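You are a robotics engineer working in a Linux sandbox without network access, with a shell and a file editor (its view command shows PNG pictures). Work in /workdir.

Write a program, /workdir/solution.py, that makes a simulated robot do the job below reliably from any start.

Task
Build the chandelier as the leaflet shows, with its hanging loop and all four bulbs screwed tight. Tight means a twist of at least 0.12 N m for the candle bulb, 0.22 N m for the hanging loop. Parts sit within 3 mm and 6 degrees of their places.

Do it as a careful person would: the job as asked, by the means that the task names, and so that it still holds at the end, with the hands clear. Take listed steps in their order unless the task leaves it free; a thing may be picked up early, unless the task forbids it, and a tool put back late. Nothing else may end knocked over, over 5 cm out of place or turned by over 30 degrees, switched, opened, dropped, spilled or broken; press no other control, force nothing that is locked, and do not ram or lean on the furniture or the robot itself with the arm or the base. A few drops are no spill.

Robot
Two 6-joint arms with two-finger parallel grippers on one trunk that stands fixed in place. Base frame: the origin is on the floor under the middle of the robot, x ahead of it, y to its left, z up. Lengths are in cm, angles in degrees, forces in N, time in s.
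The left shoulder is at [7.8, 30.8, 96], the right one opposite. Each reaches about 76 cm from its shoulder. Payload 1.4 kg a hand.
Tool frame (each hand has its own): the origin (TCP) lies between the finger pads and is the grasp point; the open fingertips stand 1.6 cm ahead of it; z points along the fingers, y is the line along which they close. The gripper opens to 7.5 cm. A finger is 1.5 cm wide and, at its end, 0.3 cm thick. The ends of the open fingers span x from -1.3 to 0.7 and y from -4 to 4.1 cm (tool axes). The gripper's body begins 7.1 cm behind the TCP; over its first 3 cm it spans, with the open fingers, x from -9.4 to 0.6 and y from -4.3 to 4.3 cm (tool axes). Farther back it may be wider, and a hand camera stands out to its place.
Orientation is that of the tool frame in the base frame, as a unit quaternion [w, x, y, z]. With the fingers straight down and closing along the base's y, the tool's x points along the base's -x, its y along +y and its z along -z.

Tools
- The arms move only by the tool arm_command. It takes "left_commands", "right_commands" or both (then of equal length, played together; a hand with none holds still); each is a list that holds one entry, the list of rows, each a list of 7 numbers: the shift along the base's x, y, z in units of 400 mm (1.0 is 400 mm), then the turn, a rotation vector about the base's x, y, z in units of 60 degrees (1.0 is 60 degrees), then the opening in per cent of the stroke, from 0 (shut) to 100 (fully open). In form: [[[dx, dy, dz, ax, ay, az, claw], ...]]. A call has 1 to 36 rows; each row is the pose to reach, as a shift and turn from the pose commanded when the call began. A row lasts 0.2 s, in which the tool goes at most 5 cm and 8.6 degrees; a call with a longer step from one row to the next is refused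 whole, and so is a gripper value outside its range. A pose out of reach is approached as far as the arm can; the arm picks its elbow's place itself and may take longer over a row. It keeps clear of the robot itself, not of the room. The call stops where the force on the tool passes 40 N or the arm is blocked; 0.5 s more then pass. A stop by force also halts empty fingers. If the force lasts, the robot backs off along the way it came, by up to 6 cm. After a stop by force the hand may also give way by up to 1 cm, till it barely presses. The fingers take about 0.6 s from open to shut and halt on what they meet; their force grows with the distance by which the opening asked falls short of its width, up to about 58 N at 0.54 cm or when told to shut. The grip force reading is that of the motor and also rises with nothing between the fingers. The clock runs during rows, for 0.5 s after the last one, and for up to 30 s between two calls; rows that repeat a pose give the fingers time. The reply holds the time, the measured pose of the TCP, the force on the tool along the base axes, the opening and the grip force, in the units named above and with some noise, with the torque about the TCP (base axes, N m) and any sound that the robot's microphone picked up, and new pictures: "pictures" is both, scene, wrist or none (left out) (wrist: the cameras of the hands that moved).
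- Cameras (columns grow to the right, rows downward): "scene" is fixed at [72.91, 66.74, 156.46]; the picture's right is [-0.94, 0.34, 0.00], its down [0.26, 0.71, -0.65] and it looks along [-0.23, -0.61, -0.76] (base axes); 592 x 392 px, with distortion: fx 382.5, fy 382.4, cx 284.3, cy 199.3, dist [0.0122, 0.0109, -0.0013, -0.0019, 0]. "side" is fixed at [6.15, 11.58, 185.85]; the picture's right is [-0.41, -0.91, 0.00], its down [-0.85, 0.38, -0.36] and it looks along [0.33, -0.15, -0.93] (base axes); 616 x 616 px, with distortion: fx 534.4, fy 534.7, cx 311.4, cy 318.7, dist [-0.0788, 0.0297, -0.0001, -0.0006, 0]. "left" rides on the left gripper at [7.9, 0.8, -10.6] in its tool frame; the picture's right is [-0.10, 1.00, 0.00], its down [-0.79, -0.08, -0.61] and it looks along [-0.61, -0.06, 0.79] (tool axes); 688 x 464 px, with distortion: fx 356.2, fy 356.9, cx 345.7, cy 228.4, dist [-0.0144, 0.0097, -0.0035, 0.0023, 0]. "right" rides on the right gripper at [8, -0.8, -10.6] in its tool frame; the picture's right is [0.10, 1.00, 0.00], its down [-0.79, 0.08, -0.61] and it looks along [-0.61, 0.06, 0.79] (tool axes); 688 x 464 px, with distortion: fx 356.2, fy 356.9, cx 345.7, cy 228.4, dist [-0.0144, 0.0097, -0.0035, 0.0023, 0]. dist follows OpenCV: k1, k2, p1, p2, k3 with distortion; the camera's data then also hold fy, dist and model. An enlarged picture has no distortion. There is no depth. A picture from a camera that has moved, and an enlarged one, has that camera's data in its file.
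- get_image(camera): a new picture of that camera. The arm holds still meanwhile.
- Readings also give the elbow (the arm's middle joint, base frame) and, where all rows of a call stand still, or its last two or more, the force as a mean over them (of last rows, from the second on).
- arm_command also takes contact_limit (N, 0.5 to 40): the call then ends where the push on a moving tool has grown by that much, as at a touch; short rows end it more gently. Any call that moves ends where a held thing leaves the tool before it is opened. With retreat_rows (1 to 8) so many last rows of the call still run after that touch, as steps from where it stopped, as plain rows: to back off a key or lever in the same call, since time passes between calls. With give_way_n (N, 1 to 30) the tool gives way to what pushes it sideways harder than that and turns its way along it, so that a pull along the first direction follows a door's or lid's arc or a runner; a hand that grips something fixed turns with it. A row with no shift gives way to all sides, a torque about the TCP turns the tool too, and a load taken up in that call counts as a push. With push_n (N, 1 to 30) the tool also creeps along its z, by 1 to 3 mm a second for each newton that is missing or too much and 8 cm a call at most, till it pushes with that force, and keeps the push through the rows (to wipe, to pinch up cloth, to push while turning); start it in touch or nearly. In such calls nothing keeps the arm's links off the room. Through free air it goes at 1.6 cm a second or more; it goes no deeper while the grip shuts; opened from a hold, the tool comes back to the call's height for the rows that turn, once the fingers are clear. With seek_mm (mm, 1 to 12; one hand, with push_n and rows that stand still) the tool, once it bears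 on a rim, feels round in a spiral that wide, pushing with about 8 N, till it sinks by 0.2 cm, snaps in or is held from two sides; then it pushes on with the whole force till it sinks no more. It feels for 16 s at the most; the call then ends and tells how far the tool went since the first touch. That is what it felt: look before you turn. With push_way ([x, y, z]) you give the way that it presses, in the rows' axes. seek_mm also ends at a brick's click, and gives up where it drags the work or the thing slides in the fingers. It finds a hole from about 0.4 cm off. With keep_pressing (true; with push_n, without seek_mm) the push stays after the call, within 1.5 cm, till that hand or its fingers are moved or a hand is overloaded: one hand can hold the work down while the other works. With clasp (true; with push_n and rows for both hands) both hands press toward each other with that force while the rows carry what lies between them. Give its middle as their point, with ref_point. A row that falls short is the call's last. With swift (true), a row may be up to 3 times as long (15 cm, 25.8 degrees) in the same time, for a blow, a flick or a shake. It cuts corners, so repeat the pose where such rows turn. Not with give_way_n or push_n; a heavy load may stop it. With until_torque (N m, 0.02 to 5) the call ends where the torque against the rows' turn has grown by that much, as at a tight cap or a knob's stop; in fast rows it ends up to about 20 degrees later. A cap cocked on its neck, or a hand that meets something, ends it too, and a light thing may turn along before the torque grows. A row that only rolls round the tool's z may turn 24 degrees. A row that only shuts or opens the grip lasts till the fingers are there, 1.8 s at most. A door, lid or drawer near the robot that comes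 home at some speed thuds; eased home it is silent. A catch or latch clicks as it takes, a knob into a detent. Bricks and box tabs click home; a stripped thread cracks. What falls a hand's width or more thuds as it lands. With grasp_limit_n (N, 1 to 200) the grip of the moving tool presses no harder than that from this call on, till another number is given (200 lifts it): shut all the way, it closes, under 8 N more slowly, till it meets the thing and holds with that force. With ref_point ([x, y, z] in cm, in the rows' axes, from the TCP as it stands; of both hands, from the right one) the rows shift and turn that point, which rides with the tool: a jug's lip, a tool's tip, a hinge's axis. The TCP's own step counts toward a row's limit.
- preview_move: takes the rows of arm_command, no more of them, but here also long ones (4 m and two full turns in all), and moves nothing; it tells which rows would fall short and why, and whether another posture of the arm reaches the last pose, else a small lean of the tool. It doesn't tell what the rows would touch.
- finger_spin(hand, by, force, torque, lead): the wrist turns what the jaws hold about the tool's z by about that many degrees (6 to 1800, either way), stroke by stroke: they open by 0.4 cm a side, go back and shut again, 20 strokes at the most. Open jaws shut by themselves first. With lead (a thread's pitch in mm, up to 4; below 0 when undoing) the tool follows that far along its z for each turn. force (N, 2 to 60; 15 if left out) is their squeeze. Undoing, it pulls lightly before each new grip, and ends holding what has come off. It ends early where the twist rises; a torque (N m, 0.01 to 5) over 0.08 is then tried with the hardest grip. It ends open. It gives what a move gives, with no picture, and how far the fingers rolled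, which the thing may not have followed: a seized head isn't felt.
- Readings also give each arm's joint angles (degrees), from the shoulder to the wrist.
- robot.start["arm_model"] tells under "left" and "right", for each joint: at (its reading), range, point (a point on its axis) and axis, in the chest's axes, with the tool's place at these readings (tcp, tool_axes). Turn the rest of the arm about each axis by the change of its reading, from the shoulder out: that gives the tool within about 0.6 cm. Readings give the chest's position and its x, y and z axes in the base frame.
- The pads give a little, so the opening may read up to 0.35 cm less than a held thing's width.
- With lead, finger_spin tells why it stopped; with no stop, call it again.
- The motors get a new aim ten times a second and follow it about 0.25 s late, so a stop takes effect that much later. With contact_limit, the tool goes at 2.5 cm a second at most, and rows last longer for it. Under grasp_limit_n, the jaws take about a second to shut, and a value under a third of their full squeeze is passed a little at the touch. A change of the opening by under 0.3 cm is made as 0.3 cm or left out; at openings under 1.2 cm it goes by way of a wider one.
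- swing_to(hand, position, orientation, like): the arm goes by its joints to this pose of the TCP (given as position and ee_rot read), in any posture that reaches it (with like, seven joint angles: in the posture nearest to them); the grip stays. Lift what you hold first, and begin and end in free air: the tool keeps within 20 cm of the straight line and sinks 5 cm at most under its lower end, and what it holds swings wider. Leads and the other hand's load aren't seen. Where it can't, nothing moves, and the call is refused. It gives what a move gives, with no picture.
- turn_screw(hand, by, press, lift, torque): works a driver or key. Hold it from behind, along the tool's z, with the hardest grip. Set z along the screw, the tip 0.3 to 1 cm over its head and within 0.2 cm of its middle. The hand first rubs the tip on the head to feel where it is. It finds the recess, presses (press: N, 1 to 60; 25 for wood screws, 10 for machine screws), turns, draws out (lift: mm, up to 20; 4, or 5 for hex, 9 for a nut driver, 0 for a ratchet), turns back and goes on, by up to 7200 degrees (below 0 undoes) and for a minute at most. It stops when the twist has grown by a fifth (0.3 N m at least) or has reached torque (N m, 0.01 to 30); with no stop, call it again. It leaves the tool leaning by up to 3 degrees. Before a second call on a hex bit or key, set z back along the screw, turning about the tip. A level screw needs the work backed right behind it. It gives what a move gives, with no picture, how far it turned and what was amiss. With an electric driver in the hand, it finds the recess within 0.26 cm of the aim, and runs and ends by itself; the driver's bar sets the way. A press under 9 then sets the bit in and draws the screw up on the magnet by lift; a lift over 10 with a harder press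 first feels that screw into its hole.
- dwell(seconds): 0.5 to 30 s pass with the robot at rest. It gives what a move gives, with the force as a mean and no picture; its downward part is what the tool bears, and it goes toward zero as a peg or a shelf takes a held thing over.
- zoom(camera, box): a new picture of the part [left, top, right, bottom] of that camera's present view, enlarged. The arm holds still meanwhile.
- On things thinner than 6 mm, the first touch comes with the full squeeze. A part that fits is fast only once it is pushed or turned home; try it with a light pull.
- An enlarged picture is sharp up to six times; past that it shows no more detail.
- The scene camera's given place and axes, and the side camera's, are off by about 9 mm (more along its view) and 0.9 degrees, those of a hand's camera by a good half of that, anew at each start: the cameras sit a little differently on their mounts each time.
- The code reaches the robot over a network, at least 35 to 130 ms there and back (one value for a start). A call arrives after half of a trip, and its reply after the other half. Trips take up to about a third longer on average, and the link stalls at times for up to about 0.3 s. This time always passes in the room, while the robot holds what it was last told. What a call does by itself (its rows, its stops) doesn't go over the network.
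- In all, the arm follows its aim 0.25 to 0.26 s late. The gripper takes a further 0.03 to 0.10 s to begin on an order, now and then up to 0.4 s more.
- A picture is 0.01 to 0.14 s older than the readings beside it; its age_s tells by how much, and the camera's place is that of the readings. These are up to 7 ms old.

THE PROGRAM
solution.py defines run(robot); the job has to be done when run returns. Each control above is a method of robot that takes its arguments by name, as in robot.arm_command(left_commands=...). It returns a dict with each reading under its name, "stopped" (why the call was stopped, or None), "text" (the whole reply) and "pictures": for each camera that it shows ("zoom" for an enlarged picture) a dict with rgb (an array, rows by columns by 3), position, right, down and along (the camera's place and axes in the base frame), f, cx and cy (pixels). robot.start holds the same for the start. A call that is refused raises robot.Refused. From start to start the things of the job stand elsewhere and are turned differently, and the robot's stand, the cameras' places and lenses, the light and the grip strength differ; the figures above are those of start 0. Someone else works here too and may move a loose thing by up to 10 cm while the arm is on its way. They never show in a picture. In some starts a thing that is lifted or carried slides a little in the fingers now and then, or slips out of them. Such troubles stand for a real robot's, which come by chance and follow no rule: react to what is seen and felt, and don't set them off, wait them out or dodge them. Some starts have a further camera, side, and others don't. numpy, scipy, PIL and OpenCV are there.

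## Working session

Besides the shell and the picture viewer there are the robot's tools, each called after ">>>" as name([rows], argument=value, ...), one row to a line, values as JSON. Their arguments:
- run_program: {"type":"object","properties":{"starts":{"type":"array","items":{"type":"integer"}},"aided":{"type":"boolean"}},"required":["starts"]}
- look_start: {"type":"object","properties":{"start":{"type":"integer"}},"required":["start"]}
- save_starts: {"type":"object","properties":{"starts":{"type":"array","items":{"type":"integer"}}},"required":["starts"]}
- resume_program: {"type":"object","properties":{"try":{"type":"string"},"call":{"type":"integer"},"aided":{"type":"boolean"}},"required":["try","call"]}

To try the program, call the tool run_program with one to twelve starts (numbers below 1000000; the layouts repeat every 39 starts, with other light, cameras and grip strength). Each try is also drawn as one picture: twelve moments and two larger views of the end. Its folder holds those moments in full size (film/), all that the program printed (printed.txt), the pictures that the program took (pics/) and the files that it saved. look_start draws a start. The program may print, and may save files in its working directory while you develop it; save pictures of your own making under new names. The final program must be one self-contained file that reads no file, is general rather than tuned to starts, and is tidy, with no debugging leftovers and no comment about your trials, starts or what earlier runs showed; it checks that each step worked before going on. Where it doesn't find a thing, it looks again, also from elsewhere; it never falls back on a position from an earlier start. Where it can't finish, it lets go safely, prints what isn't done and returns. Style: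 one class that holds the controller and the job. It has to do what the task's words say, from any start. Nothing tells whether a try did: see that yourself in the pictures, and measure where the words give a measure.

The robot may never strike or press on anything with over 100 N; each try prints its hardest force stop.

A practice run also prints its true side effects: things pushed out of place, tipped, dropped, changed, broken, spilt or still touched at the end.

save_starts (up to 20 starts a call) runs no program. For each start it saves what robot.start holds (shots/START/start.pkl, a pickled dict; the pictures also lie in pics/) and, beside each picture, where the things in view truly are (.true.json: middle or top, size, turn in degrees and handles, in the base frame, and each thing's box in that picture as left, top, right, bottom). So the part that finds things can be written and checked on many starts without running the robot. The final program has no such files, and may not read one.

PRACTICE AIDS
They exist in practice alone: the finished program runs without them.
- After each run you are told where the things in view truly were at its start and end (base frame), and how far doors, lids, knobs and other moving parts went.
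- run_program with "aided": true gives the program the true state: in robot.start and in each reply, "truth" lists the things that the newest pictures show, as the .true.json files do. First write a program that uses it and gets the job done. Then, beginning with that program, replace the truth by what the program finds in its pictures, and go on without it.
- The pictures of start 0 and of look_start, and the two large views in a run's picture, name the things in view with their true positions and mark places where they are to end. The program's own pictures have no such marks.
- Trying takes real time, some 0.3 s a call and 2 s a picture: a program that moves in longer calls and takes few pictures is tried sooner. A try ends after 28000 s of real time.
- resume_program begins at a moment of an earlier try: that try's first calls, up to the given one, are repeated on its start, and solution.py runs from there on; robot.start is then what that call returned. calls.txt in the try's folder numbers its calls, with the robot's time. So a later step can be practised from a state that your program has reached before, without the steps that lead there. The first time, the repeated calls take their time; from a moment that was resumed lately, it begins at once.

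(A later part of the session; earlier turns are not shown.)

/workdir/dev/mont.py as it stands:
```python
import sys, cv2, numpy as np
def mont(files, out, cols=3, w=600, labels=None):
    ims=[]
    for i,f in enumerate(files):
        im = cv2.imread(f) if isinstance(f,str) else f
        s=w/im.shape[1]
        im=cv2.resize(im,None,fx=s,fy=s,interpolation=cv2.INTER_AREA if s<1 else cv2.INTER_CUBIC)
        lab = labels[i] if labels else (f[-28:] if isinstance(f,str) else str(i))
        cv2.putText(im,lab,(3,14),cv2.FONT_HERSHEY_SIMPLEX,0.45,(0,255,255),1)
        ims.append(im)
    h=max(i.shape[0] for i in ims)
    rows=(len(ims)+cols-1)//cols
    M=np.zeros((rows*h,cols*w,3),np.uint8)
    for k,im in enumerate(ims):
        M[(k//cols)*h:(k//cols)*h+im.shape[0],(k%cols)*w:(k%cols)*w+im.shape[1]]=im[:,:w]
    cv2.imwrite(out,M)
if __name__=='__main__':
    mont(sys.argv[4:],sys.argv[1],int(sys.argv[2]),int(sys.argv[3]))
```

```bash
cd /workdir; cat dev/tail.py; cat dev/build.py; cat dev/rp.py; cat dev/ed.py; cat dev/t9.py; cat dev/lg.sh; cat dev/bl.sh
```

```text
# ---- development tail
import pickle,time,os,traceback,functools,sys
np.set_printoptions(precision=2,suppress=True,linewidth=200)
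KINDS={k:v for k,v in list(globals().items()) if isinstance(v,Record) and hasattr(v,'rests')}
class Pk(pickle.Pickler):
    def persistent_id(s,o):
        if isinstance(o,Record):
            for k,v in KINDS.items():
                if o is v: return ('k',k)
                if o is v.shape: return ('s',k)
class Un(pickle.Unpickler):
    def persistent_load(s,p): return KINDS[p[1]] if p[0]=='k' else KINDS[p[1]].shape
def patch(b):
    for old,new in zip(sum(b.steps,[]),sum(leaflet_steps(),[])): old.thread=new.thread
def dump_state(b,f):
    for a in b.arms.values(): a.lens.rgb=None;a.lens.maps={}
    Pk(open(f,'wb')).dump({k:v for k,v in vars(b).items() if k not in('robot','logf','state','last_view','prev_views')}|{'state':{k:v for k,v in b.state.items() if k not in('pictures','arm_model','truth')}})
def overlay(view,things):
    im=view.rgb[:,:,::-1].copy();block_view(view,things)
    for t in things:
        d=outline(view,t.shape,t.frame,t)
        for p in d.pixels: cv2.circle(im,tuple(np.round(p*16).astype(int)),13,(0,255,0),-1,cv2.LINE_AA,4)
    return im
def short(x):
    if isinstance(x,Record):
        if hasattr(x,'rests'): return x.name
        if hasattr(x,'rating'): return f'{x.kind.name.split()[-1]}@{middle_of(x)}'
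        if hasattr(x,'mouth'): return f'seat:{x.kind.name.split()[-1]}{round(heading((x.base or x).frame[:3,0]))}'
        if hasattr(x,'rgb'): return 'view'
        return '{'+' '.join(f'{k}={short(v)}' for k,v in vars(x).items() if k not in('lane',))+'}'
    if isinstance(x,np.ndarray) and x.shape==(4,4): return f'<{x[:3,3]} tilt {np.degrees(np.arccos(min(1,abs(x[2,2])))):.0f} yaw {heading(x[:3,0]):.0f}>'
    if isinstance(x,(float,np.floating)): return f'{x:.2f}'
    if isinstance(x,(list,tuple)): return '['+', '.join(short(y) for y in x[:4])+(']' if len(x)<5 else '...]')
    return str(x).replace('\n',' ')[:80]
class Dev(Builder):
    n=0;depth=0;last_view=None
    quiet=0;record=False
    def log(s,*a):
        if s.quiet: return
        s.logf.write(f'{s.n:4d} {s.state["t"]:6.1f} '+' '*s.depth+' '.join(str(x) for x in a)+'\n');s.logf.flush()
    def call(s,control,**k):
        r=super().call(control,**k);s.n+=1
        if s.record:
            with open('replies.pkl','ab') as f: pickle.dump((s.n,control,{**{a:b for a,b in r.items() if a!='truth'},'pictures':{c:{**p,'rgb':cv2.imencode('.png',p['rgb'],[cv2.IMWRITE_PNG_COMPRESSION,1])[1]} for c,p in (r.get('pictures') or {}).items()}}),f)
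        more=[l for l in r['text'].split('\n') if l.strip() and 'stops so far' not in l and not l.strip().startswith(('left','right','chest','t:','pictures'))] if control not in('zoom','get_image') else []
        if more or r.get('stopped'): s.log('!',r.get('stopped'),*more)
        return r
    def look(s,*a,**k):
        v=super().look(*a,**k);v.n=s.n;s.last_view=v;s.prev_views=(getattr(s,'prev_views',[])+[v])[-2:];return v
    def follow(s,hand,path,force=None,*a,**k):
        try: return super().follow(hand,path,force,*a,**k)
        finally:
            arm=s.arms[hand];e=gap(s.read(hand),links(hand,np.array(path)[-1])[3])
            s.log('.',hand[0],len(path),s.tool(hand)[:3,3],'miss',e,'' if force is None else f'F{np.reshape(force,(-1,3))[-1]}',np.array(s.state[hand+'_force']).round(0),f'op {s.state[hand+"_opening"]}',*(['tip',carry(arm.item.frame,arm.item.kind.tip)-getattr(s,'mouth',np.zeros(3))] if arm.item else []))
    def tip_from(s,hand,frame):
        r=super().tip_from(hand,frame);s.log('tip',r);return r
    def tipped(s,hand,frame,lean,shift):
        s.mouth=carry(frame,s.arms[hand].item.kind.tip);return super().tipped(hand,frame,lean,shift)
def wrap_(name,save=False,pic=False,args=True):
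    inner=getattr(Dev,name)
    def f(s,*a,**k):
        if save: dump_state(s,f'state_{s.n:04d}_{name}.pkl')
        t0=time.process_time()
        if not name.startswith(('choose','in_the','grip','twist','sight','height','aim')): s.log(name,*[short(x) for x in a if args])
        s.depth+=1;s.quiet+=name=='choose_site';held={h:x.held for h,x in s.arms.items()};r='EXC'
        try:
            r=inner(s,*a,**k);return r
        except Setback as e: r='SETBACK '+str(e);raise
        finally:
            s.depth-=1;s.quiet-=name=='choose_site';dt=time.process_time()-t0;extra=[]
            if name=='sight_held': extra=[gap(s.arms[a[0]].held,held[a[0]])]
            if name=='sight_loose': extra=[short(a[1]),round(a[1].rating,2)]
            if r is not None or extra: s.log('->',name,short(r),*extra,f'cpu {dt:.1f}' if dt>0.5 else '')
            if pic and s.last_view is not None: cv2.imwrite(f'v{s.last_view.n:04d}_{name}.jpg',np.hstack([cv2.resize(overlay(v,s.things),(688,464)) for v in (s.prev_views if name=='aim_at' else [s.last_view])]))
    setattr(Dev,name,f)
_best_fit=best_fit;CUR=[None]
def best_fit(views,shape,frames,*a,**k):
    r=_best_fit(views,shape,frames,*a,**k)
    if CUR[0] and sys._getframe(1).f_code.co_name not in('polish','discover'): CUR[0].log('fit',sys._getframe(1).f_code.co_name,f'{r[1]:.2f} share {r[2]:.2f}',gap(r[0],frames[0]))
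    return r
for _n in('survey','mount','make_room','screw'):
    if hasattr(Dev,_n): wrap_(_n,save=True,args=_n!='mount')
for _n in('choose','choose_spot','choose_strokes','choose_slide','choose_site','choose_lookout','find_seats','in_the_way','take','insert','set_down','slide_hub','feel_in','feel_socket','rake','choose_rake','comb','find_chandelier','twist','grip','sight_held','finish','inspect','rock','lower'):
    if hasattr(Dev,_n): wrap_(_n,args=_n in('comb',))
for _n in('sight_loose','aim_at','height_of'): wrap_(_n,pic=True,args=False)
def run(robot):
    if robot.start['t']>1: robot.start['pictures']=pickle.load(open('/workdir/shots/0/start.pkl','rb'))['pictures']
    Dev.record=True;b=Dev(robot);b.logf=open('log.txt','w');CUR[0]=b
    if os.path.exists('/workdir/dev/resume.txt') and robot.start['t']>1:
        st=min((Un(open(f,'rb')).load() for f in open('/workdir/dev/resume.txt').read().split()),key=lambda st:abs(st['state']['t']-robot.start['t']));st.pop('state');vars(b).update(st);b.depth=0;patch(b)
    import builtins;globals()['print']=lambda *a:(b.log('PRINT',*a),builtins.print(*a))
    try: b.build()
    except BaseException: b.log(traceback.format_exc());traceback.print_exc(limit=-2)
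    dump_state(b,'state_end.pkl');print('calls',b.n,'cpu',round(time.process_time()),'MB',__import__('resource').getrusage(0).ru_maxrss//1024,'seated',sum(bool(p.part) for st in b.steps for p in st))
_persist=Dev.recover
def _rec(s):
    if s.setbacks>4: raise RuntimeError('dev abort')
    _persist(s)
Dev.recover=_rec
import glob,sys
def source(): return ''.join(open(f).read().rstrip('\n')+'\n\n\n' for f in sorted(glob.glob('/workdir/src/*.py'))).replace('\n\n\n    ','\n\n    ').rstrip('\n')+'\n'
def devsource(): return source()+'\n\n'+open('/workdir/dev/tail.py').read()
if __name__=='__main__':
    s=source() if sys.argv[1:]==['final'] else devsource()+'\n'.join(sys.argv[1:])+'\n'
    compile(s,'solution.py','exec');open('/workdir/solution.py','w').write(s)
"replay helpers: from rp import *; b=at('024_start2',97); b.look(...) etc."
import sys,glob,pickle,os,json
from build import devsource
exec(devsource())
class Replay:
    class Refused(Exception): pass
    def __init__(s,run,n):
        s.start=pickle.load(open('/workdir/shots/0/start.pkl','rb'));s.rep={};s.n=n
        p=f'/workdir/runs/{run}/replies.pkl'
        if os.path.exists(p):
            with open(p,'rb') as f:
                try:
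                    while True: k,c,r=pickle.load(f);s.rep[k]=(c,r)
                except EOFError: pass
    def get(s,k):
        c,r=s.rep[k];return c,{**r,'pictures':{a:{**p,'rgb':cv2.imdecode(p['rgb'],1)} for a,p in r['pictures'].items()}}
    def __getattr__(s,name):
        def f(**k):
            s.n+=1
            if s.n not in s.rep: raise EOFError('end of record')
            c,r=s.get(s.n)
            if c!=name: raise EOFError(f'diverged at {s.n}: {name} for {c}')
            return r
        return f
def at(run,n,log=True):
    fs=sorted(f for f in glob.glob(f'/workdir/runs/{run}/state_[0-9]*.pkl') if int(os.path.basename(f)[6:10])<=n and 'screw' not in f) if n!='end' else [f'/workdir/runs/{run}/state_end.pkl']
    st=Un(open(fs[-1],'rb')).load();r=Replay(run,st.get('n',0));b=Dev(r);b.state.update(st.pop('state'));vars(b).update(st);b.depth=0;patch(b)
    b.logf=sys.stdout if log else open('/dev/null','w');CUR[0]=b;os.makedirs('/tmp/rp',exist_ok=True);os.chdir('/tmp/rp');return b
def picture(path):
    j=json.load(open(path[:-4]+'.json'));j['rgb']=cv2.imread(path)[:,:,::-1].copy();return j
def sub(f,a,b,n=1):
    f='/workdir/src/'+f if '/' not in f else f
    s=open(f).read();assert a in s,(f,a);open(f,'w').write(s.replace(a,b) if n==0 else s.replace(a,b,n))
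def between(f,a,b,new):
    f='/workdir/src/'+f if '/' not in f else f
    s=open(f).read();i=s.index(a);j=s.index(b,i) if b else len(s);open(f,'w').write(s[:i]+new+s[j:])
from rp import *
import rp
rp.dump_state=lambda *a:None
b=at('030_start28',141,False)
orig=Dev.sight_held;D=[]
def sh(s,hand,views):
    arm=s.arms[hand];D.append((s.n,arm.held.copy(),[Record(**{**vars(v),'frame':v.mount,'blockers':[],'maps':{}}) for v in views]))
    return orig(s,hand,views)
Dev.sight_held=sh
try: b.persist(functools.partial(b.mount,b.steps[0]),3)
except EOFError as e: print(e)
import builtins
h0=D[0][1];grip=np.array(ARM.grips[0][0],float);ims=[]
for n,h,inner in D:
    for v in inner: block_view(v,[])
    res=[];t0=time.time()
    pivot=carry(h0,grip)
    for ang in range(-40,41,8):
      for sl in (0,.8):
        f=pose(pivot,turn(Y*ang))@pose(-pivot)@h0@pose(-sl*Z)
        f=fit(inner,ARM.shape,f,IN_HAND,COARSE,pivot=grip,play=1.0)
        f=fit(inner,ARM.shape,f,IN_HAND,FINE,pivot=grip)
        r,s=rating_of(inner,ARM.shape,f);res.append((r*s,r,s,ang,sl,f))
    res.sort(key=lambda x:-x[0]);print(n,time.time()-t0)
    for x in res[:5]: print('   %.2f r%.2f s%.2f %d %.1f'%x[:5],gap(x[5]@pose(grip),h0@pose(grip)),carry(x[5],ARM.tip))
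    v=inner[-1];d=outline(v,ARM.shape,res[0][5]);im=v.rgb[:,:,::-1].copy()
    for p in d.pixels: cv2.circle(im,tuple(np.round(p*16).astype(int)),20,(0,255,0),-1,cv2.LINE_AA,4)
    cv2.imwrite(f'/tmp/h{n}.png',im)
#!/bin/bash
# lg.sh run from to [all]
awk -v a=$2 -v b=$3 '$1>=a && $1<=b' /workdir/runs/$1/log.txt | grep -v -e ' comb \[hub, arm\]' -e '-> comb True' -e '-> sight_held' -e ' mount $' -e '-> mount False' | if [ -z "$4" ]; then grep -v '^ *[0-9]* *[0-9.]* *\. '; else cat; fi | sed -E 's/ +/ /g; s/\[ /[/g; s/ \]/]/g; s/([ [-])0\./\1./g' | cut -c1-${W:-190}
#!/bin/bash
grep -e '-> choose {' -e ' tip \[[^]]*\]$' -e 'feel_socket' -e 'fit sight_base' -e 'sight_held True' -e PRINT -e '-> inspect' -e '-> screw' -e ' ! ' /workdir/runs/$1/log.txt | grep -v ' \. [lr] ' | sed -E 's/ +/ /g; s/\[ /[/g; s/ \]/]/g; s/([ [-])0\./\1./g; s/^ ?([0-9]+) [0-9.]+/\1/' | cut -c1-${W:-150}
```

```bash
cd /workdir; cat src/a_geom.py; cat src/d_arm.py; cat dev/mock.py
```

```text
import contextlib
import functools
import itertools
from types import SimpleNamespace as Record

import cv2
import numpy as np
from scipy.optimize import linear_sum_assignment
from scipy.spatial import ConvexHull
from scipy.spatial.transform import Rotation

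# ---------------------------------------------------------------- poses

X, Y, Z = np.eye(3)
DOWN = np.diag([-1.0, 1.0, -1.0])


def turn(vector):
    """Rotation matrix of a rotation vector in degrees."""
    return cv2.Rodrigues(np.radians(np.asarray(vector, float)))[0]


def turn_of(matrix):
    """Rotation vector in degrees of a rotation matrix."""
    return np.degrees(Rotation.from_matrix(matrix[:3, :3]).as_rotvec())


def pose(place=(0, 0, 0), axes=None):
    result = np.eye(4)
    result[:3, 3] = place
    if axes is not None:
        result[:3, :3] = axes
    return result


def inverse(frame):
    return np.linalg.inv(frame)


def carry(frame, points):
    return np.asarray(points, float) @ frame[:3, :3].T + frame[:3, 3]


def nudge(frame, step):
    """Shift a frame by step[:3] and turn it about its own origin by step[3:], both in outer axes."""
    return pose(frame[:3, 3] + step[:3], turn(step[3:]) @ frame[:3, :3])


def raised(frames, height):
    return pose(height * Z) @ frames


def spun(frame, point, angle):
    """A frame turned about the vertical through a point."""
    return pose(point, turn(Z * angle)) @ pose(-np.asarray(point)) @ frame


def gap(frame, reference):
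    """The step that nudges the reference onto the frame."""
    return np.r_[frame[:3, 3] - reference[:3, 3], turn_of(frame[:3, :3] @ reference[:3, :3].T)]


def length(vector):
    return float(np.linalg.norm(vector))


def unit(vectors):
    vectors = np.asarray(vectors, float)
    return vectors / np.maximum(np.linalg.norm(vectors, axis=-1, keepdims=True), 1e-12)


def heading(vector):
    return float(np.degrees(np.arctan2(vector[1], vector[0])))


def wrap(angle, period=360.0):
    return (angle + period / 2) % period - period / 2


def swing(start, end):
    """The least rotation that takes one direction to another."""
    axis = np.cross(start, end)
    return turn(unit(axis) * np.degrees(np.arctan2(length(axis), np.dot(start, end))))


# ---------------------------------------------------------------- the arms

SIDE = {"left": 1, "right": -1}
OTHER = {"left": "right", "right": "left"}
LOWEST = np.array([-148.0, -88.0, 24.0, -88.0, 2.0, -118.0])
HIGHEST = np.array([173.0, 118.0, 175.0, 88.0, 178.0, 118.0])
UPPER_ARM, FOREARM, WRIST, HAND = 26.4, np.array([24.5, 0.0, 6.0]), 7.41, np.array([4.4, 0.0, 16.62])
STROKE = 7.5
# The joints' stiffness (N m a radian), and how far friction makes them trail (degrees, and degrees per N m of load).
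STIFFNESS = np.array([80.0, 80.0, 80.0, 10.0, 10.0, 10.0])
LAG, LAG_BY_LOAD = np.array([0.18, 0.12, 0.23, 0.13, 0.34, 0.22]), np.array([0.0, 0.072, 0.04, 0.316, 0.0, 0.0])
# The errors of an arm: joint zeros (6), shift (3) and tilt (2) of its foot, sag of the pitch joints (3),
# play of the first joint, shift (3) and turn (3) of the camera on its mount.
ERROR_MEAN = np.r_[np.zeros(11), 0.04, 0.1, 0.2, 0.135, np.zeros(6)]
ERROR_SPREAD = np.r_[0.5, 0.8, 1.2, 1.8, 1.4, 2.2, 0.8, 0.4, 0.5, 0.5, 1.2, 0.03, 0.1, 0.2, 0.02,
                     0.45, 0.45, 0.45, 0.35, 0.35, 0.35]


def about(axis, angles):
    """Rotation matrices about the x (0), y (1) or z (2) axis for an array of angles."""
    angles = np.radians(np.asarray(angles, float))
    result = np.zeros(angles.shape + (3, 3))
    i, j = (axis + 1) % 3, (axis + 2) % 3
    result[..., axis, axis] = 1
    result[..., i, i] = result[..., j, j] = np.cos(angles)
    result[..., j, i] = np.sin(angles)
    result[..., i, j] = -np.sin(angles)
    return result


def poses(places, axes):
    places, axes = np.asarray(places, float), np.asarray(axes, float)
    result = np.zeros(np.broadcast_shapes(places.shape[:-1], axes.shape[:-2]) + (4, 4))
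    result[..., :3, :3], result[..., :3, 3], result[..., 3, 3] = axes, places, 1
    return result


def foot(hand):
    return np.array([6.0, 30.0 * SIDE[hand], 96.0])


def links(hand, joints):
    """The frames of upper arm, forearm, wrist and tool for joint angles (any leading dimensions)."""
    q = np.moveaxis(np.asarray(joints, float), -1, 0)
    side = SIDE[hand]
    slew = about(2, -side * q[0])
    upper = slew @ about(1, q[1])
    fore = upper @ about(1, q[2] - 90)
    wrist = fore @ about(1, q[3] - 90)
    tool = wrist @ about(0, side * (q[4] - 90)) @ about(2, side * q[5]) @ DOWN
    shoulder = foot(hand) + 2.0 * slew[..., 0]
    elbow = shoulder + UPPER_ARM * upper[..., 2]
    pitch = elbow + fore @ FOREARM
    knuckle = pitch - WRIST * wrist[..., 2]
    return poses(shoulder, upper), poses(elbow, fore), poses(pitch, wrist), poses(knuckle + tool @ HAND, tool)


def joints_for(hand, tool):
    """Joint angles for tool poses; past the arm's reach the elbow's angle falls below its range."""
    side = SIDE[hand]
    knuckle = tool[..., :3, 3] - tool[..., :3, :3] @ HAND - foot(hand)
    slew = np.degrees(np.arctan2(knuckle[..., 1], knuckle[..., 0]))
    local = about(2, -slew) @ tool[..., :3, :3] @ DOWN
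    pitch = np.arctan2(local[..., 0, 2], local[..., 2, 2])
    yaw = -np.arcsin(np.clip(local[..., 1, 2], -1, 1))
    roll = np.arctan2(local[..., 1, 0], local[..., 1, 1])
    out = np.hypot(knuckle[..., 0], knuckle[..., 1]) - 2.0 + WRIST * np.sin(pitch)
    up = knuckle[..., 2] + WRIST * np.cos(pitch)
    span = np.hypot(out, up)
    cosine = (UPPER_ARM ** 2 + span ** 2 - FOREARM @ FOREARM) / (2 * UPPER_ARM * span)
    lean = np.arctan2(out, up) - np.arccos(np.clip(cosine, -1, 1))
    fore = np.arctan2(FOREARM[2], FOREARM[0]) - np.arctan2(up - UPPER_ARM * np.cos(lean), out - UPPER_ARM * np.sin(lean))
    angles = np.degrees([lean, fore - lean, pitch - fore, side * yaw, side * roll])
    return np.stack([-side * slew, angles[0], wrap(angles[1]) + 90, wrap(angles[2] + 90), angles[3] + 90, angles[4]], -1)


def joint_room(joints):
    return np.minimum(joints - LOWEST, HIGHEST - joints).min(-1)


def weight_torques(hand, joints):
    """The torques (N m) with which the arm's own weight loads its joints."""
    upper, fore, wrist, tool = links(hand, joints)
    places = [frame[..., :3, 3] for frame in (upper, fore, wrist)] + [tool[..., :3, 3] - tool[..., :3, :3] @ (HAND - 3 * Z)]
    out = [(place * about(2, -SIDE[hand] * joints[..., 0])[..., 0]).sum(-1) * 0.098 for place in places]
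    masses = [(1.4, (out[0] + out[1]) / 2), (0.9, (out[1] + out[2]) / 2), (0.4, out[2]), (0.9, out[3])]
    torques = np.zeros(np.shape(joints))
    for k, first in enumerate((0, 1, 3)):
        torques[..., k + 1] = sum(mass * (place - out[k]) for mass, place in masses[first:])
    return torques


def joint_errors(hand, joints, errors, play):
    """How far the joints truly stand from their readings."""
    return errors[:6] + np.r_[0, errors[11:14], 0, 0] * weight_torques(hand, joints) - np.eye(6)[0] * errors[14] * play


def joint_commands(hand, path, sides, loads):
    """What to command so that the soft joints follow a path from these sides under loads.

    A load is a point in the tool frame and the force (N, for each row or for all) that the tool exerts there."""
    changes = (links(hand, path[:, None] + np.eye(6))[3] - links(hand, path)[3][:, None])[..., :3, :]
    torques = sum(np.degrees((changes @ np.r_[point, 1] * force[..., None, :]).sum(-1)) / 100 for point, force in loads)
    lag = LAG + LAG_BY_LOAD * np.abs(weight_torques(hand, path) - torques)
    return np.clip(path + np.degrees(torques / STIFFNESS) + sides * lag, LOWEST - 1, HIGHEST + 1)


def foot_error(hand, errors):
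    return nudge(pose(foot(hand)), np.r_[errors[6:11], 0]) @ pose(-foot(hand))


def true_tool(hand, joints, errors, play=0.0):
    """Where the tool truly is at these joint readings."""
    return foot_error(hand, errors) @ links(hand, joints + joint_errors(hand, joints, errors, play))[3]


def readings_for(hand, tool, errors, play=0.0):
    """The joint readings at which the tool truly has these poses."""
    joints = joints_for(hand, inverse(foot_error(hand, errors)) @ tool)
    return joints - joint_errors(hand, joints - errors[:6], errors, play)


def aim(yaw, tilt=0.0, lean=0.0):
    """Tool axes: fingers down, tilted forward along the heading yaw, and leant about that heading."""
    return about(2, yaw) @ about(0, lean) @ about(1, -np.asarray(tilt)) @ DOWN


"kinematic dry run of the plan: python mock.py map..."
import sys,pickle,time,os
from build import devsource
exec(devsource())
ALL={q.name:q for q in AT_START+(LEAFLET,RACK,ARM)}
class Rob:
    Refused=KeyError
    def __init__(s):
        s.start=pickle.load(open('/workdir/shots/0/start.pkl','rb'));s.st={k:v for k,v in s.start.items() if k!='pictures'};s.b=None
        s.cmd={h:pose(s.st[h+'_position'],Rotation.from_quat(np.roll(s.st[h+'_ee_rot'],-1)).as_matrix()) for h in SIDE}
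    def arm_command(s,**k):
        for h in SIDE:
            if h+'_commands' in k:
                rows=np.array(k[h+'_commands'][0]);assert len(rows)<=36
                T=[s.cmd[h]]+[nudge(s.cmd[h],r[:6]*([40]*3+[60]*3)) for r in rows]
                for a,b in zip(T,T[1:]):
                    g=gap(b,a);assert length(g[:3])<=5 and length(g[3:])<=8.6,g
                s.cmd[h]=T[-1];s.st['t']+=0.2*len(rows)+0.6
                p=s.b.wish if s.b.wish is not None else T[-1]
                s.st[h+'_position']=list(p[:3,3]);s.st[h+'_ee_rot']=list(np.roll(Rotation.from_matrix(p[:3,:3]).as_quat(),1))
                s.st[h+'_opening']=max(rows[-1,6]*.075,s.b.width)
        return dict(s.st,stopped=None,text='')
    def get_image(s,camera,box=None):
        b=s.b;arm=b.arms[camera];L=arm.lens;size=np.array([688,464]);f,c=356.,np.array([345.,228.])
        if box is not None:
            k=688/(box[2]-box[0]);f*=k;c=(c-box[:2])*k
        cam=b.read(camera)@MOUNT[camera];im=np.full((464,688,3),(200,160,110),np.uint8)
        v=Record(f=f,centre=c,size=size,frame=camera_pose(camera,b.joints(camera),arm.errors,arm.play),opening=s.st[camera+'_opening'],mount=nudge(MOUNT[camera],arm.errors[15:]));block_view(v,b.things)
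        for t in b.things:
            d=outline(v,t.shape,t.frame,t)
            for p,a in zip(d.pixels,d.across):
                p=p-a*0.9;e=np.array([-a[1],a[0]])*d.scale*0.17
                cv2.line(im,tuple(np.round((p-e)*16).astype(int)),tuple(np.round((p+e)*16).astype(int)),(60,50,40),1,cv2.LINE_AA,4)
        pic=dict(rgb=im,f=f,cx=c[0],cy=c[1],position=cam[:3,3],right=cam[:3,0],down=cam[:3,1],along=cam[:3,2])
        return dict(s.st,stopped=None,text='',pictures={camera if box is None else 'zoom':pic})
    def zoom(s,camera,box): return s.get_image(camera,box)
VISION=bool(os.environ.get('V'))
class Mock(Dev):
    wish=None;width=0;strokes=0
    def follow(s,hand,path,*a,**k):
        s.wish=links(hand,np.array(path)[-1])[3];return super().follow(hand,path,*a,**k)
    def close_on(s,plan):
        s.width=grasps_of(plan.item.kind).width-.1;super().close_on(plan)
    def grip(s,hand,*a):
        s.wish=s.read(hand);return super().grip(hand,*a)
    def look(s,*a,**k):
        s.pics+=1
        return super().look(*a,**k) if VISION else 1
    if not VISION:
        def sight_loose(s,h,i): s.pics+=1;return True
        def sight_held(s,*a): return True
        def sight_base(s,v,base,*a): return base.frame
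        def height_of(s,v,item): return item.frame[2,3]-s.seat_pose(item.seat)[2,3]
        def search(s,*a,**k): pass
    def twist(s,h):
        p=[p for st in s.steps for p in st if p.part and not p.done][0]
        return 0.45 if p.turned>(1460 if p.kind is LOOP else 1090) else 0.0
def mock(n):
    V,T,err=pickle.load(open(f'/tmp/map{n}.pkl','rb'));del V
    r=Rob();b=r.b=Mock(r);b.pics=0;b.logf=open(f'/tmp/mock{n}.txt','w');CUR[0]=b
    b.things=[thing(ALL[q],f) for q,f in T]
    full=[t for t in b.things if t.kind is FULL_RACK][0];b.forget(full);rack=thing(RACK,full.frame);b.things+=[rack]+[thing(ARM,rack.frame@p,rack) for p in RACK_PLACES]
    for t in b.things:
        if t.kind is BULB and is_upright(t.frame): t.holder=[u for u in b.things if u.kind is BLOCK][0]
    b.hub=[t for t in b.things if t.kind is HUB][0]
    x0,y0=full.frame[0,3]-7.8,full.frame[1,3]+4.95;b.table=Record(near=x0-7.5,left=y0+39,right=y0-90.5,top=TABLE)
    for h in SIDE: b.arms[h].errors=err[h]
    return b
if __name__=='__main__':
  os.chdir('/tmp')
  for n in sys.argv[1:]:
    b=mock(n);t0=time.process_time()
    try: b.build()
    except BaseException: traceback.print_exc(limit=-3)
    print(n,'calls',b.n,'t',round(b.state['t']),'pics',b.pics,'cpu',round(time.process_time()-t0),'seated',sum(bool(p.part) for st in b.steps for p in st))
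```

```bash
cd /workdir/runs; grep -c 'inspect None' 030_start*/log.txt; grep -h 'PRINT' 030_start*/log.txt | cut -c13- | sed -E 's/^ +//' | sort | uniq -c | sort -rn; cd ../dev; PYTHONPATH=$PYTHONPATH:. python sk.py 030 | head -60
```

```text
030_start20/log.txt:0
030_start21/log.txt:0
030_start22/log.txt:0
030_start23/log.txt:0
030_start24/log.txt:0
030_start25/log.txt:0
030_start26/log.txt:0
030_start27/log.txt:0
030_start28/log.txt:0
030_start29/log.txt:0
030_start30/log.txt:0
030_start31/log.txt:0
      7 PRINT The chandelier is built.
      5 PRINT Setback: the hub cover does not go onto its seat.
      5 PRINT Setback: no hand can move the candle bulb.
      4 PRINT Setback: the left arm cannot reach its aim.
      4 PRINT Setback: the chandelier is not where it stood.
      4 PRINT Setback: the candle bulb does not show on its thread.
      3 PRINT Setback: the fingers have missed the candle bulb.
      1 PRINT calls 957 cpu 169 MB 364 seated 20
      1 PRINT calls 913 cpu 181 MB 363 seated 20
      1 PRINT calls 896 cpu 164 MB 363 seated 20
      1 PRINT calls 879 cpu 165 MB 366 seated 20
      1 PRINT calls 877 cpu 149 MB 367 seated 20
      1 PRINT calls 866 cpu 174 MB 363 seated 20
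      1 PRINT calls 860 cpu 151 MB 363 seated 20
      1 PRINT calls 804 cpu 188 MB 363 seated 19
      1 PRINT calls 527 cpu 160 MB 364 seated 4
      1 PRINT calls 189 cpu 93 MB 363 seated 3
      1 PRINT calls 117 cpu 99 MB 368 seated 0
      1 PRINT calls 1113 cpu 219 MB 363 seated 20
      1 PRINT Setback: there is no better place for the candle sleeve.
      1 PRINT Setback: the seat of the arm is not where it was.
      1 PRINT Setback: the right arm cannot reach its aim.
      1 PRINT Setback: the hanging loop does not go onto its seat.
      1 PRINT Setback: the candle sleeve is not where it was.
      1 PRINT Setback: the arm does not sit in the hand as it should.
030_start20 569 l45 rim 17,41,9 | 1,3,(-1) 3,-14,(3) -1,-37,(15) 1,-52,(25) -8,-45,(65) OK r0.51 0.81
030_start20 645 r45 rim 24,-34,8 | 3,-11,(27) 10,-11,(56) OK r0.44 0.88
030_start20 717 r60 rim -11,-62,-18 | -8,-23,(41) 7,-33,(61) OK r0.68 0.72
030_start20 789 l45 rim -10,61,8 | -11,-23,(14) -2,-12,(33) 8,-13,(65) OK r0.45 0.45
030_start21 577 r45 rim 21,-55,2 | -10,-7,(32) 8,-24,(60) OK r0.40 0.79
030_start21 650 r60 rim -24,-36,-10 | 3,-24,(38) -5,3,(56) OK r0.69 0.73
030_start21 724 l68 rim 10,73,4 | -17,-18,(22) -13,-6,(37) 1,5,(55) OK r0.56 0.46
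030_start21 808 r82 rim -23,-50,-19 | -7,-10,(3) 11,-5,(32) 26,-26,(60) OK r0.61 0.69
030_start22 557 r75 rim 9,-51,8 | -14,-10,(3) -14,4,(34) -10,18,(60) OK r0.59 0.81
030_start22 641 r45 rim 17,-46,5 | 4,8,(41) 19,-7,(56) OK r0.45 0.74
030_start22 729 r60 rim -41,-3,-12 | 8,-9,(36) 24,16,(47) OK r0.37 0.97
030_start24 584 r45 rim 19,-39,2 | -3,-13,(7) -24,3,(34) -37,14,(46) OK r0.47 1.03
030_start24 657 l45 rim -8,41,0 | -8,5,(19) -3,-4,(21) -2,-12,(28) -5,-34,(58) OK r0.56 0.61
030_start24 732 l52 rim 15,40,6 | -2,9,(41) 18,22,(62) OK r0.54 0.94
030_start24 818 r60 rim 2,-48,-39 | -5,-40,(-1) -22,-23,(2) -34,-9,(1) -40,0,(2) -25,-14,(12) FAIL
030_start24 830 r60 rim -3,67,-7 | 26,26,(-10) 15,24,(1) 17,-5,(-2) 17,-28,(2) -4,10,(4) FAIL
030_start24 846 r60 rim 14,-38,-9 | -3,-5,(40) 31,-41,(50) OK r0.73 0.92
030_start25 573 l45 rim 9,65,-8 | -3,11,(0) 6,-1,(20) 3,-23,(29) 13,-9,(65) OK r0.58 0.59
030_start25 649 r45 rim 29,-41,-10 | 4,-8,(30) 20,-12,(57) OK r0.45 0.76
030_start25 719 r60 rim 29,-45,-14 | -21,16,(13) 4,-3,(37) 26,-13,(52) OK r0.71 0.96
030_start25 801 r60 rim -21,-56,-23 | -8,-2,(35) 13,-21,(64) OK r0.69 0.78
030_start27 603 l45 rim 12,40,4 | 0,10,(19) 2,-3,(23) 12,10,(58) OK r0.58 0.98
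030_start27 677 r45 rim 27,-31,11 | 4,-9,(-2) -15,9,(37) 3,0,(57) OK r0.47 0.97
030_start27 752 r60 rim 23,-41,-8 | -5,-2,(12) -15,7,(42) 13,-16,(58) OK r0.63 0.93
030_start27 825 r68 rim -9,-44,-8 | -2,-14,(2) -4,3,(34) 22,-10,(60) OK r0.76 0.59
030_start29 661 r45 rim 5,-46,3 | 0,-10,(0) -1,13,(27) 14,4,(62) OK r0.46 0.87
030_start29 733 l45 rim 24,47,8 | 9,4,(4) 1,-11,(29) 18,-6,(63) OK r0.63 0.98
030_start29 806 r75 rim 0,-59,-9 | -4,-4,(0) 13,1,(30) 32,-17,(63) OK r0.60 0.72
030_start29 886 r60 rim 14,-71,-8 | -35,-8,(10) -4,10,(18) -9,13,(6) -13,21,(5) -9,14,(70) OK r0.01 r0.48 0.91
030_start30 525 l45 rim 6,40,10 | 6,4,(10) 4,-12,(19) 6,-23,(30) !stopped in row 3 (left h 7,-81,(57) FAIL
030_start30 537 l45 rim -2,-73,14 | 13,-27,(4) 4,28,(44) 28,52,(35) FAIL
030_start30 547 l45 rim -4,50,11 | -18,3,(39) -12,-17,(60) OK r0.49 0.41
030_start30 632 r68 rim 27,-53,12 | -5,1,(16) -6,3,(43) 18,-16,(64) OK r0.58 0.98
030_start30 705 r68 rim 10,-46,-41 | 11,-29,(4) 5,-9,(3) 1,4,(3) 4,46,(3) 15,60,(24) FAIL
030_start30 717 r68 rim 11,77,0 | 15,25,(2) -12,-14,(35) -18,-12,(45) OK r0.78 0.66
030_start30 793 r75 rim -5,-50,-36 | -11,-41,(25) 5,-36,(45) OK r0.61 0.82
030_start31 539 r52 rim 20,-36,13 | -13,8,(35) 4,29,(47) OK r0.50 0.78
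030_start31 613 r60 rim 16,-31,9 | -2,-3,(38) 14,-23,(58) OK r0.44 0.83
030_start31 689 r82 rim -3,-45,2 | -9,3,(17) 5,6,(40) 33,3,(53) OK r0.64 0.88
030_start31 763 r60 rim 37,-53,-13 | -3,-2,(31) 11,37,(37) OK !None heard: thud r0.24 r0.04 r0.05 r0.12 90.25]
```

```bash
cd /workdir/dev; grep -n 'loop' ../runs/030_start29/log.txt | cut -c1-230 | head -20
```

```text
508: 272  576.5  -> choose {cost=5.18 item=loop@[ 42.53 -42.06  75.03] seat=seat:loop0 hand=right grasp=<[-0.    0.5   0.92] tilt 82 yaw 90> opening=5.12 drop=0.75 yaw=120.00} 
511: 274  582.2   -> sight_loose True loop@[ 42.54 -42.09  75.04] 0.64 
591: 326  656.4  -> insert SETBACK the hanging loop does not go onto its seat cpu 4.3
592: 326  656.4 -> mount SETBACK the hanging loop does not go onto its seat cpu 4.8
593: 326  656.4 PRINT Setback: the hanging loop does not go onto its seat.
603: 334  669.6  -> sight_loose True loop@[ 42.63 -42.09  75.08] 0.63 
615: 336  675.0  -> choose {cost=6.45 item=loop@[ 42.63 -42.09  75.08] seat=seat:loop0 hand=right grasp=<[-0.    0.5   0.92] tilt 82 yaw 90> opening=5.12 drop=0.75 yaw=120.00} 
618: 338  685.2   -> sight_loose True loop@[ 42.57 -42.1   75.09] 0.65 
694: 382  747.5   screw loop@[33.48 -0.68 94.54]
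```

```bash
cd /workdir/dev; W=200 ./lg.sh 030_start31 752 780 all
```

```text
 752 1522.6 . r 1 [42.41 -7.69 89.64] miss [-.08 -.05 .13 -. .11 .11] F[. . .] [-4. -2. -.] op 3.19
 753 1524.0 -> grip 4.98 
 754 1527.3 . r 12 [42.24 -7.55 89.73] miss [.07 -.03 .05 .45 .5 .16] [1. 1. -1.] op 4.98
 755 1529.1 . r 6 [42.31 -7.55 94.97] miss [.08 . -.26 .19 .43 -.] [-3. -. -1.] op 4.98
 755 1529.1 -> screw True cpu 1.2
 755 1529.1 inspect
 756 1529.1 fit sight_base .71 share .60 [.06 -.02 . -.05 -.15 -.48]
 756 1529.1 fit height_of .63 share .98 [-.06 -.01 .15 -.14 -.36 -.02]
 756 1529.1 -> height_of .15 
 756 1529.1 -> inspect .15 
 756 1529.1 mount
 756 1529.1 -> choose {cost=8.42 item=bulb@[41.34 -36.09 75.64] seat=seat:bulb90 hand=right grasp=<[-.35 . 4.6] tilt 60 yaw 180> opening=5.74 drop=0.86 yaw=-30.00} 
 756 1529.1 take
 757 1532.8 . r 14 [41.31 -36.08 80.34] miss [-.03 .07 -.15 .09 .44 -.15] [3. -1. -.] op 5.7
 758 1532.8 -> sight_loose True bulb@[41.31 -36.14 75.67] .66 
 759 1534.6 . r 4 [41.1 -36.24 77.64] miss [-.2 -.04 .13 .13 .29 -.01] [1. -1. 1.] op 5.7
 760 1536.4 . r 6 [41.46 -36.25 76.24] miss [.15 -.07 .22 .01 -.28 -.12] [-2. 1. 2.] op 5.7
 761 1537.9 -> grip 3.15 
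 762 1539.7 . r 6 [41.69 -36.24 80.79] miss [.11 .04 .12 -.17 -.08 -.28] [-. -. -3.] op 3.15 tip [-1.04 -23.91 -5.76]
 762 1539.7 insert
 763 1546.7 . r 30 [24.68 9.56 92.87] miss [.07 -.25 .06 -.33 .27 -.1] [-. -1. 2.] op 3.15 tip [-17.44 17.68 2.04]
 763 1546.7 feel_socket
 763 1546.7 -> choose_lookout <[23.87 1.5 95.86] tilt 35 yaw -75> 
 764 1550.0 . r 13 [23.82 1.61 95.89] miss [-.04 .12 .03 .08 -.01 .28] [2. 1. -1.] op 3.15 tip [-18.1 7.98 5.25]
 766 1550.0 fit sight_held .56 share 1.21 [.1 .04 -.11 -.26 .7 .98]
 766 1550.0 fit sight_base .70 share 1.03 [-.11 .13 .07 .36 -.02 .02]
 766 1550.0 -> aim_at <[24.57 10.15 84.98] tilt 0 yaw 135> cpu .5
 767 1554.0 . r 13 [25.06 9.42 92.85] miss [.2 -.08 -.01 -.13 -.21 -.05] [. . 1.] op 3.15 tip [-17.03 17.4 1.99]
 768 1555.9 . r 7 [24.54 9.65 91.55] miss [-.11 . . .23 .01 -.13] [-1. -3. .] op 3.15 tip [-.15 -.48 .5]
 769 1557.9 . r 7 [24.63 9.75 90.89] miss [.15 .02 .3 .14 -.1 .03] F[-. -. -1.2] [-1. -. 4.] op 3.15 tip [.3 -.55 -.15]
 769 1557.9 tip [.3 -.55 -.15]
 770 1559.5 . r 5 [24.6 9.58 91.5] miss [-.05 -.07 -.04 .09 .23 .4] [-1. 1. -3.] op 3.15 tip [.1 -.66 .46]
 771 1561.5 . r 7 [24.81 9.76 90.92] miss [-.03 .19 .33 .26 -.14 .1] F[-. -. -1.2] [-. -. 4.] op 3.15 tip [.13 -.37 -.13]
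 771 1561.5 tip [.13 -.37 -.13]
 772 1563.1 . r 5 [24.61 9.81 91.59] miss [-.04 .16 .05 -.04 .11 .04] [2. 2. -.] op 3.15 tip [.09 -.42 .54]
 773 1565.3 . r 8 [24.71 9.75 90.91] miss [.01 .12 .32 .3 -.22 .09] F[-. -. -1.2] [-1. 1. 4.] op 3.15 tip [.37 -.53 -.13]
 773 1565.3 tip [.37 -.53 -.13]
 774 1567.2 . r 7 [24.6 10.12 90.61] miss [.04 .14 . .31 -.22 .16] F[-.2 .77 -1.2] [-1. -3. -1.] op 3.15 tip [-.03 -.02 -.44]
 774 1567.2 tip [-.03 -.02 -.44]
 775 1569.7 . r 9 [24.6 10.02 90.52] miss [-.09 .4 .44 1.11 -.6 .86] F[. . -1.2] [-. 3. 1.] op 3.15 tip [.11 .37 -.5]
 775 1569.7 tip [.11 .37 -.5]
 775 1569.7 -> feel_socket <[24.67 10.52 84.98] tilt 0 yaw 135> cpu .8
 775 1569.7 lower
 775 1569.7 tip [. . .]
 775 1569.7 tip [. . .]
 775 1569.7 tip [. . .]
 775 1569.7 -> lower True 
 776 1571.0 . r 1 [24.53 10.04 90.58] miss [-.05 .01 .06 .38 -.11 .27] F[-. -. -.5] [. 1. -1.] op 3.15 tip [-.06 .47 -.43]
 777 1572.0 -> grip 4.56 
 778 1574.2 ! None heard: thud
 778 1574.2 . r 8 [24.6 9.96 98.01] miss [.07 -.07 -.05 -.03 -.05 .22] [2. 2. -2.] op 4.56
 778 1574.2 finish
 778 1574.2 inspect
 779 1574.2 fit height_of .24 share .56 [-. . .63 -.17 -.14 -.01]
 780 1577.1 . r 10 [23.8 4.61 102.26] miss [.19 -.06 .01 -. -.24 -.16] [-3. -5. -4.] op 4.56
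```

```bash
cd /workdir/dev; W=200 ./lg.sh 030_start29 272 382 | grep -v -e 'feel_in$' -e 'aim_at' | head -90
```

```text
 272 576.5 fit sight_base .60 share .43 [-.13 .13 -.14 -.13 .15 -.06]
 272 576.5 fit height_of .51 share .88 [-. -.02 -.26 .38 .07 .]
 272 576.5 -> height_of -.26 cpu .5
 272 576.5 -> inspect -.24 cpu 1.3
 272 576.5 -> mount True cpu 3.9
 272 576.5 mount
 272 576.5 -> choose {cost=5.18 item=loop@[42.53 -42.06 75.03] seat=seat:loop0 hand=right grasp=<[-. .5 .92] tilt 82 yaw 90> opening=5.12 drop=0.75 yaw=120.00} 
 272 576.5 take
 274 582.2 -> sight_loose True loop@[42.54 -42.09 75.04] .64 
 277 588.1 -> grip 2.79 
 278 589.9 insert
 281 596.0 fit sight_held .64 share 1.11 [-.44 . -.31 .37 .01 -.83]
 284 598.2 fit sight_held .64 share 1.11 [-.02 -.01 .02 .09 -.08 -.22]
 286 602.1 tip [-.31 .07 -.12]
 288 605.3 tip [-.28 .2 -.11]
 289 609.1 tip [.31 .12 -.06]
 292 610.6 fit sight_held .65 share 1.10 [-.01 . . .26 .1 .12]
 295 612.7 fit sight_held .60 share 1.10 [.01 -. -.01 -.06 .08 -.07]
 297 616.8 tip [-.23 .18 -.12]
 298 620.6 tip [.3 .02 -.07]
 301 622.0 fit sight_held .65 share 1.08 [-. . -. .19 .07 .1]
 304 624.1 fit sight_held .71 share 1.08 [-. -. . .29 -.08 .07]
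 306 627.9 tip [.14 -.17 -.04]
 307 631.8 tip [-.15 .25 -.05]
 310 633.2 fit sight_held .67 share 1.09 [. . -.01 .29 .08 .01]
 313 635.4 fit sight_held .64 share 1.10 [.04 .01 -.05 .53 .19 .03]
 315 639.3 tip [-.28 -.1 -.13]
 316 643.1 tip [.33 .18 -.1]
 319 644.5 fit sight_held .65 share 1.10 [-.04 . .04 .43 -.11 .03]
 322 646.8 fit sight_held .65 share 1.10 [.01 . -.01 .18 .2 -.05]
 324 651.1 tip [-.27 .16 -.1]
 325 655.0 tip [.42 -.08 -.06]
 326 656.4 -> insert SETBACK the hanging loop does not go onto its seat cpu 4.3
 326 656.4 -> mount SETBACK the hanging loop does not go onto its seat cpu 4.8
 326 656.4 PRINT Setback: the hanging loop does not go onto its seat.
 327 657.3 -> grip 2.79 
 327 657.3 set_down
 329 663.1 fit sight_held .61 share .54 [.01 . -.02 .48 .1 .29]
 332 667.8 -> grip 3.88 
 334 669.6 -> sight_loose True loop@[42.63 -42.09 75.08] .63 
 334 669.6 mount
 334 669.6 find_seats
 334 669.6 find_chandelier
 336 675.0 fit sight_base .56 share .64 [-.08 -.16 -.01 .13 .03 44.94]
 336 675.0 fit sight_base .60 share .61 [.09 -.01 -.01 .02 .04 .89]
 336 675.0 fit sight_base .68 share .44 [.07 .06 -.01 .01 .01 -.56]
 336 675.0 fit sight_base .75 share .36 [.03 -.01 -.01 .11 . -.36]
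 336 675.0 fit sight_base .75 share .36 [.03 -.01 -.01 .11 . -.36]
 336 675.0 fit sight_base .73 share .16 [.09 -.06 -.01 .03 -.01 -.5]
 336 675.0 fit sight_base .70 share .16 [.04 .01 -.02 .05 -.02 -.74]
 336 675.0 -> choose {cost=6.45 item=loop@[42.63 -42.09 75.08] seat=seat:loop0 hand=right grasp=<[-. .5 .92] tilt 82 yaw 90> opening=5.12 drop=0.75 yaw=120.00} 
 336 675.0 take
 338 685.2 -> sight_loose True loop@[42.57 -42.1 75.09] .65 
 341 691.2 -> grip 2.79 
 342 693.0 insert
 345 699.0 fit sight_held .64 share 1.14 [-.46 -.01 -.22 .57 -.75 -1.12]
 348 701.3 fit sight_held .64 share 1.11 [.05 -.01 -.07 .03 .28 -.1]
 350 705.2 tip [-.27 .06 -.15]
 351 709.0 tip [.11 -.1 -.24]
 354 710.5 fit sight_held .65 share 1.09 [-.01 .01 . .35 .48 .48]
 357 712.7 fit sight_held .62 share 1.10 [-.03 .01 .03 .1 -.12 -.02]
 359 716.7 tip [-.22 .21 -.14]
 360 720.5 tip [.28 -.18 -.23]
 363 722.0 fit sight_held .64 share 1.09 [.02 -. -.03 .24 .19 .15]
 366 724.2 fit sight_held .62 share 1.09 [.01 . -. .04 .03 -.07]
 368 728.3 tip [-.32 .12 -.14]
 369 732.1 tip [.18 -.12 -.18]
 372 733.5 fit sight_held .62 share 1.09 [-. -.01 -. .26 .13 .13]
 375 735.7 fit sight_held .69 share 1.09 [-.04 -. .04 .32 -.22 -.02]
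 377 739.4 tip [.11 -.3 -.54]
 378 743.2 tip [.01 -.18 -.71]
 378 743.2 -> feel_in <[33.48 -.85 91.15] tilt 0 yaw 49> cpu .7
 378 743.2 lower
 378 743.2 tip [. . -.21]
 378 743.2 tip [. . -.21]
 378 743.2 tip [. . -.21]
 378 743.2 -> lower True 
 380 745.3 -> grip 5.27 
 381 747.5 finish
 381 747.5 inspect
 382 747.5 fit height_of .50 share .79 [.04 -.02 .58 .22 .38 -2.42]
 382 747.5 -> height_of .58 
 382 747.5 -> inspect .58 
 382 747.5 screw loop@[33.48 -.68 94.54]
 382 747.5 -> choose_strokes {cost=2.34 hand=right tilt=0.00 opening=5.54 low=290.00 high=530.00 entry=515.00} 
```

```bash
cd /workdir; ls runs/030_start29/v028[0-9]* runs/030_start29/v03[67]*; python dev/mont.py /tmp/m.png 1 1376 runs/030_start29/v0284_aim_at.jpg runs/030_start29/v0375_aim_at.jpg; cd dev; for s in 20 21 24 25 27 30 31; do n=$(grep -m1 'item=loop.*seat=seat' ../runs/030_start$s/log.txt | awk '{print $1}'); echo "== $s"; W=150 ./lg.sh 030_start$s $n $((n+16)) | grep -e 'item=loop' -e ' tip ' -e 'fit sight_held' | head -6; done
```

```text
runs/030_start29/v0281_aim_at.jpg
runs/030_start29/v0284_aim_at.jpg
runs/030_start29/v0363_aim_at.jpg
runs/030_start29/v0366_aim_at.jpg
runs/030_start29/v0372_aim_at.jpg
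runs/030_start29/v0375_aim_at.jpg
== 20
 269 572.3 -> choose {cost=4.60 item=loop@[62.21 -13.99 75.02] seat=seat:loop0 hand=right grasp=<[. .43 1.1] tilt 60 yaw -90> opening=5.12 drop=0.75 y
 278 590.1 fit sight_held .62 share 1.61 [-.26 .01 -.06 -.11 -.3 .6]
 281 592.7 fit sight_held .57 share 1.62 [-.02 .01 -.01 .02 -.22 -.28]
 283 596.8 tip [-.32 .04 -.2]
 285 600.2 tip [-.2 .06 -.17]
== 21
 289 613.2 -> choose {cost=9.31 item=loop@[61.98 -20.78 75.03] seat=seat:loop0 hand=right grasp=<[. .48 .98] tilt 75 yaw -90> opening=5.12 drop=0.75 y
 298 631.0 fit sight_held .67 share 1.64 [-.05 .05 -.26 .36 -1.21 .53]
 301 633.9 fit sight_held .64 share 1.66 [.01 .01 -.01 .21 .14 -.16]
 303 638.8 tip [-.23 .05 -.02]
 304 642.6 tip [-.04 -.1 -.66]
 304 642.6 tip [. . -.16]
== 24
 288 606.8 -> choose {cost=4.27 item=loop@[47.18 -21.4 75.03] seat=seat:loop0 hand=right grasp=<[. .43 1.1] tilt 60 yaw -90> opening=5.12 drop=0.75 ya
 299 631.2 fit sight_held .47 share 1.77 [.03 .02 -.09 -.79 -1.29 2.42]
 302 634.3 fit sight_held .56 share 1.75 [.15 -.02 -.12 -1.83 .67 .48]
 304 638.5 tip [-.22 .05 -.2]
== 25
 287 614.1 -> choose {cost=6.51 item=loop@[39.26 -26.21 75.03] seat=seat:loop0 hand=right grasp=<[. .46 1.04] tilt 68 yaw -90> opening=5.12 drop=0.75 
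 296 631.4 fit sight_held .61 share 1.67 [-.03 . .02 -.42 -.23 .02]
 299 633.9 fit sight_held .57 share 1.67 [-.02 -. .02 .06 -.12 .08]
 301 638.2 tip [-.16 .12 -.14]
 302 642.0 tip [-.02 -.02 -.63]
 302 642.0 tip [. . -.13]
== 27
 299 622.3 -> choose {cost=inf item=loop@[64.38 -12.1 75.03] seat=seat:loop0} 
 299 622.3 -> choose_spot {cost=15.22 item=loop@[64.38 -12.1 75.03] hand=right grasp=<[-. .35 .5] tilt 45 yaw -90> opening=5.12 holder=None goal=<[53.
 307 648.6 fit sight_held .81 share .59 [-.15 -. -.33 -.18 -.46 -.3]
 312 655.4 -> choose {cost=4.48 item=loop@[52.21 -18.96 75.08] seat=seat:loop0 hand=right grasp=<[. .43 1.1] tilt 60 yaw -90> opening=5.12 drop=0.75 y
== 30
 235 514.8 -> choose {cost=12.28 item=loop@[29.7 -35.65 75.03] seat=seat:loop0 hand=right grasp=<[. .5 .92] tilt 82 yaw -90> opening=5.12 drop=0.75 ya
 245 535.2 fit sight_held .56 share 1.65 [-.17 .03 -.15 .82 -2.77 -.36]
 248 537.6 fit sight_held .60 share 1.65 [.01 . -.02 .72 -.41 -.11]
 250 541.8 tip [-.19 .16 .08]
 251 545.6 tip [.12 -.23 -.61]
 251 545.6 tip [. . -.11]
== 31
 238 491.9 -> choose {cost=6.33 item=loop@[49.54 -26.76 75.03] seat=seat:loop0 hand=right grasp=<[. .46 1.04] tilt 68 yaw -90> opening=5.12 drop=0.75 
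 247 508.2 fit sight_held .62 share 1.66 [-.13 -. .01 -1.2 -.61 .67]
 250 511.0 fit sight_held .54 share 1.63 [-. -.02 -.03 -.04 -.18 .11]
 252 515.5 tip [-.02 .06 -.15]
 253 519.3 tip [-.03 .03 -.75]
 253 519.3 tip [. . -.25]
```

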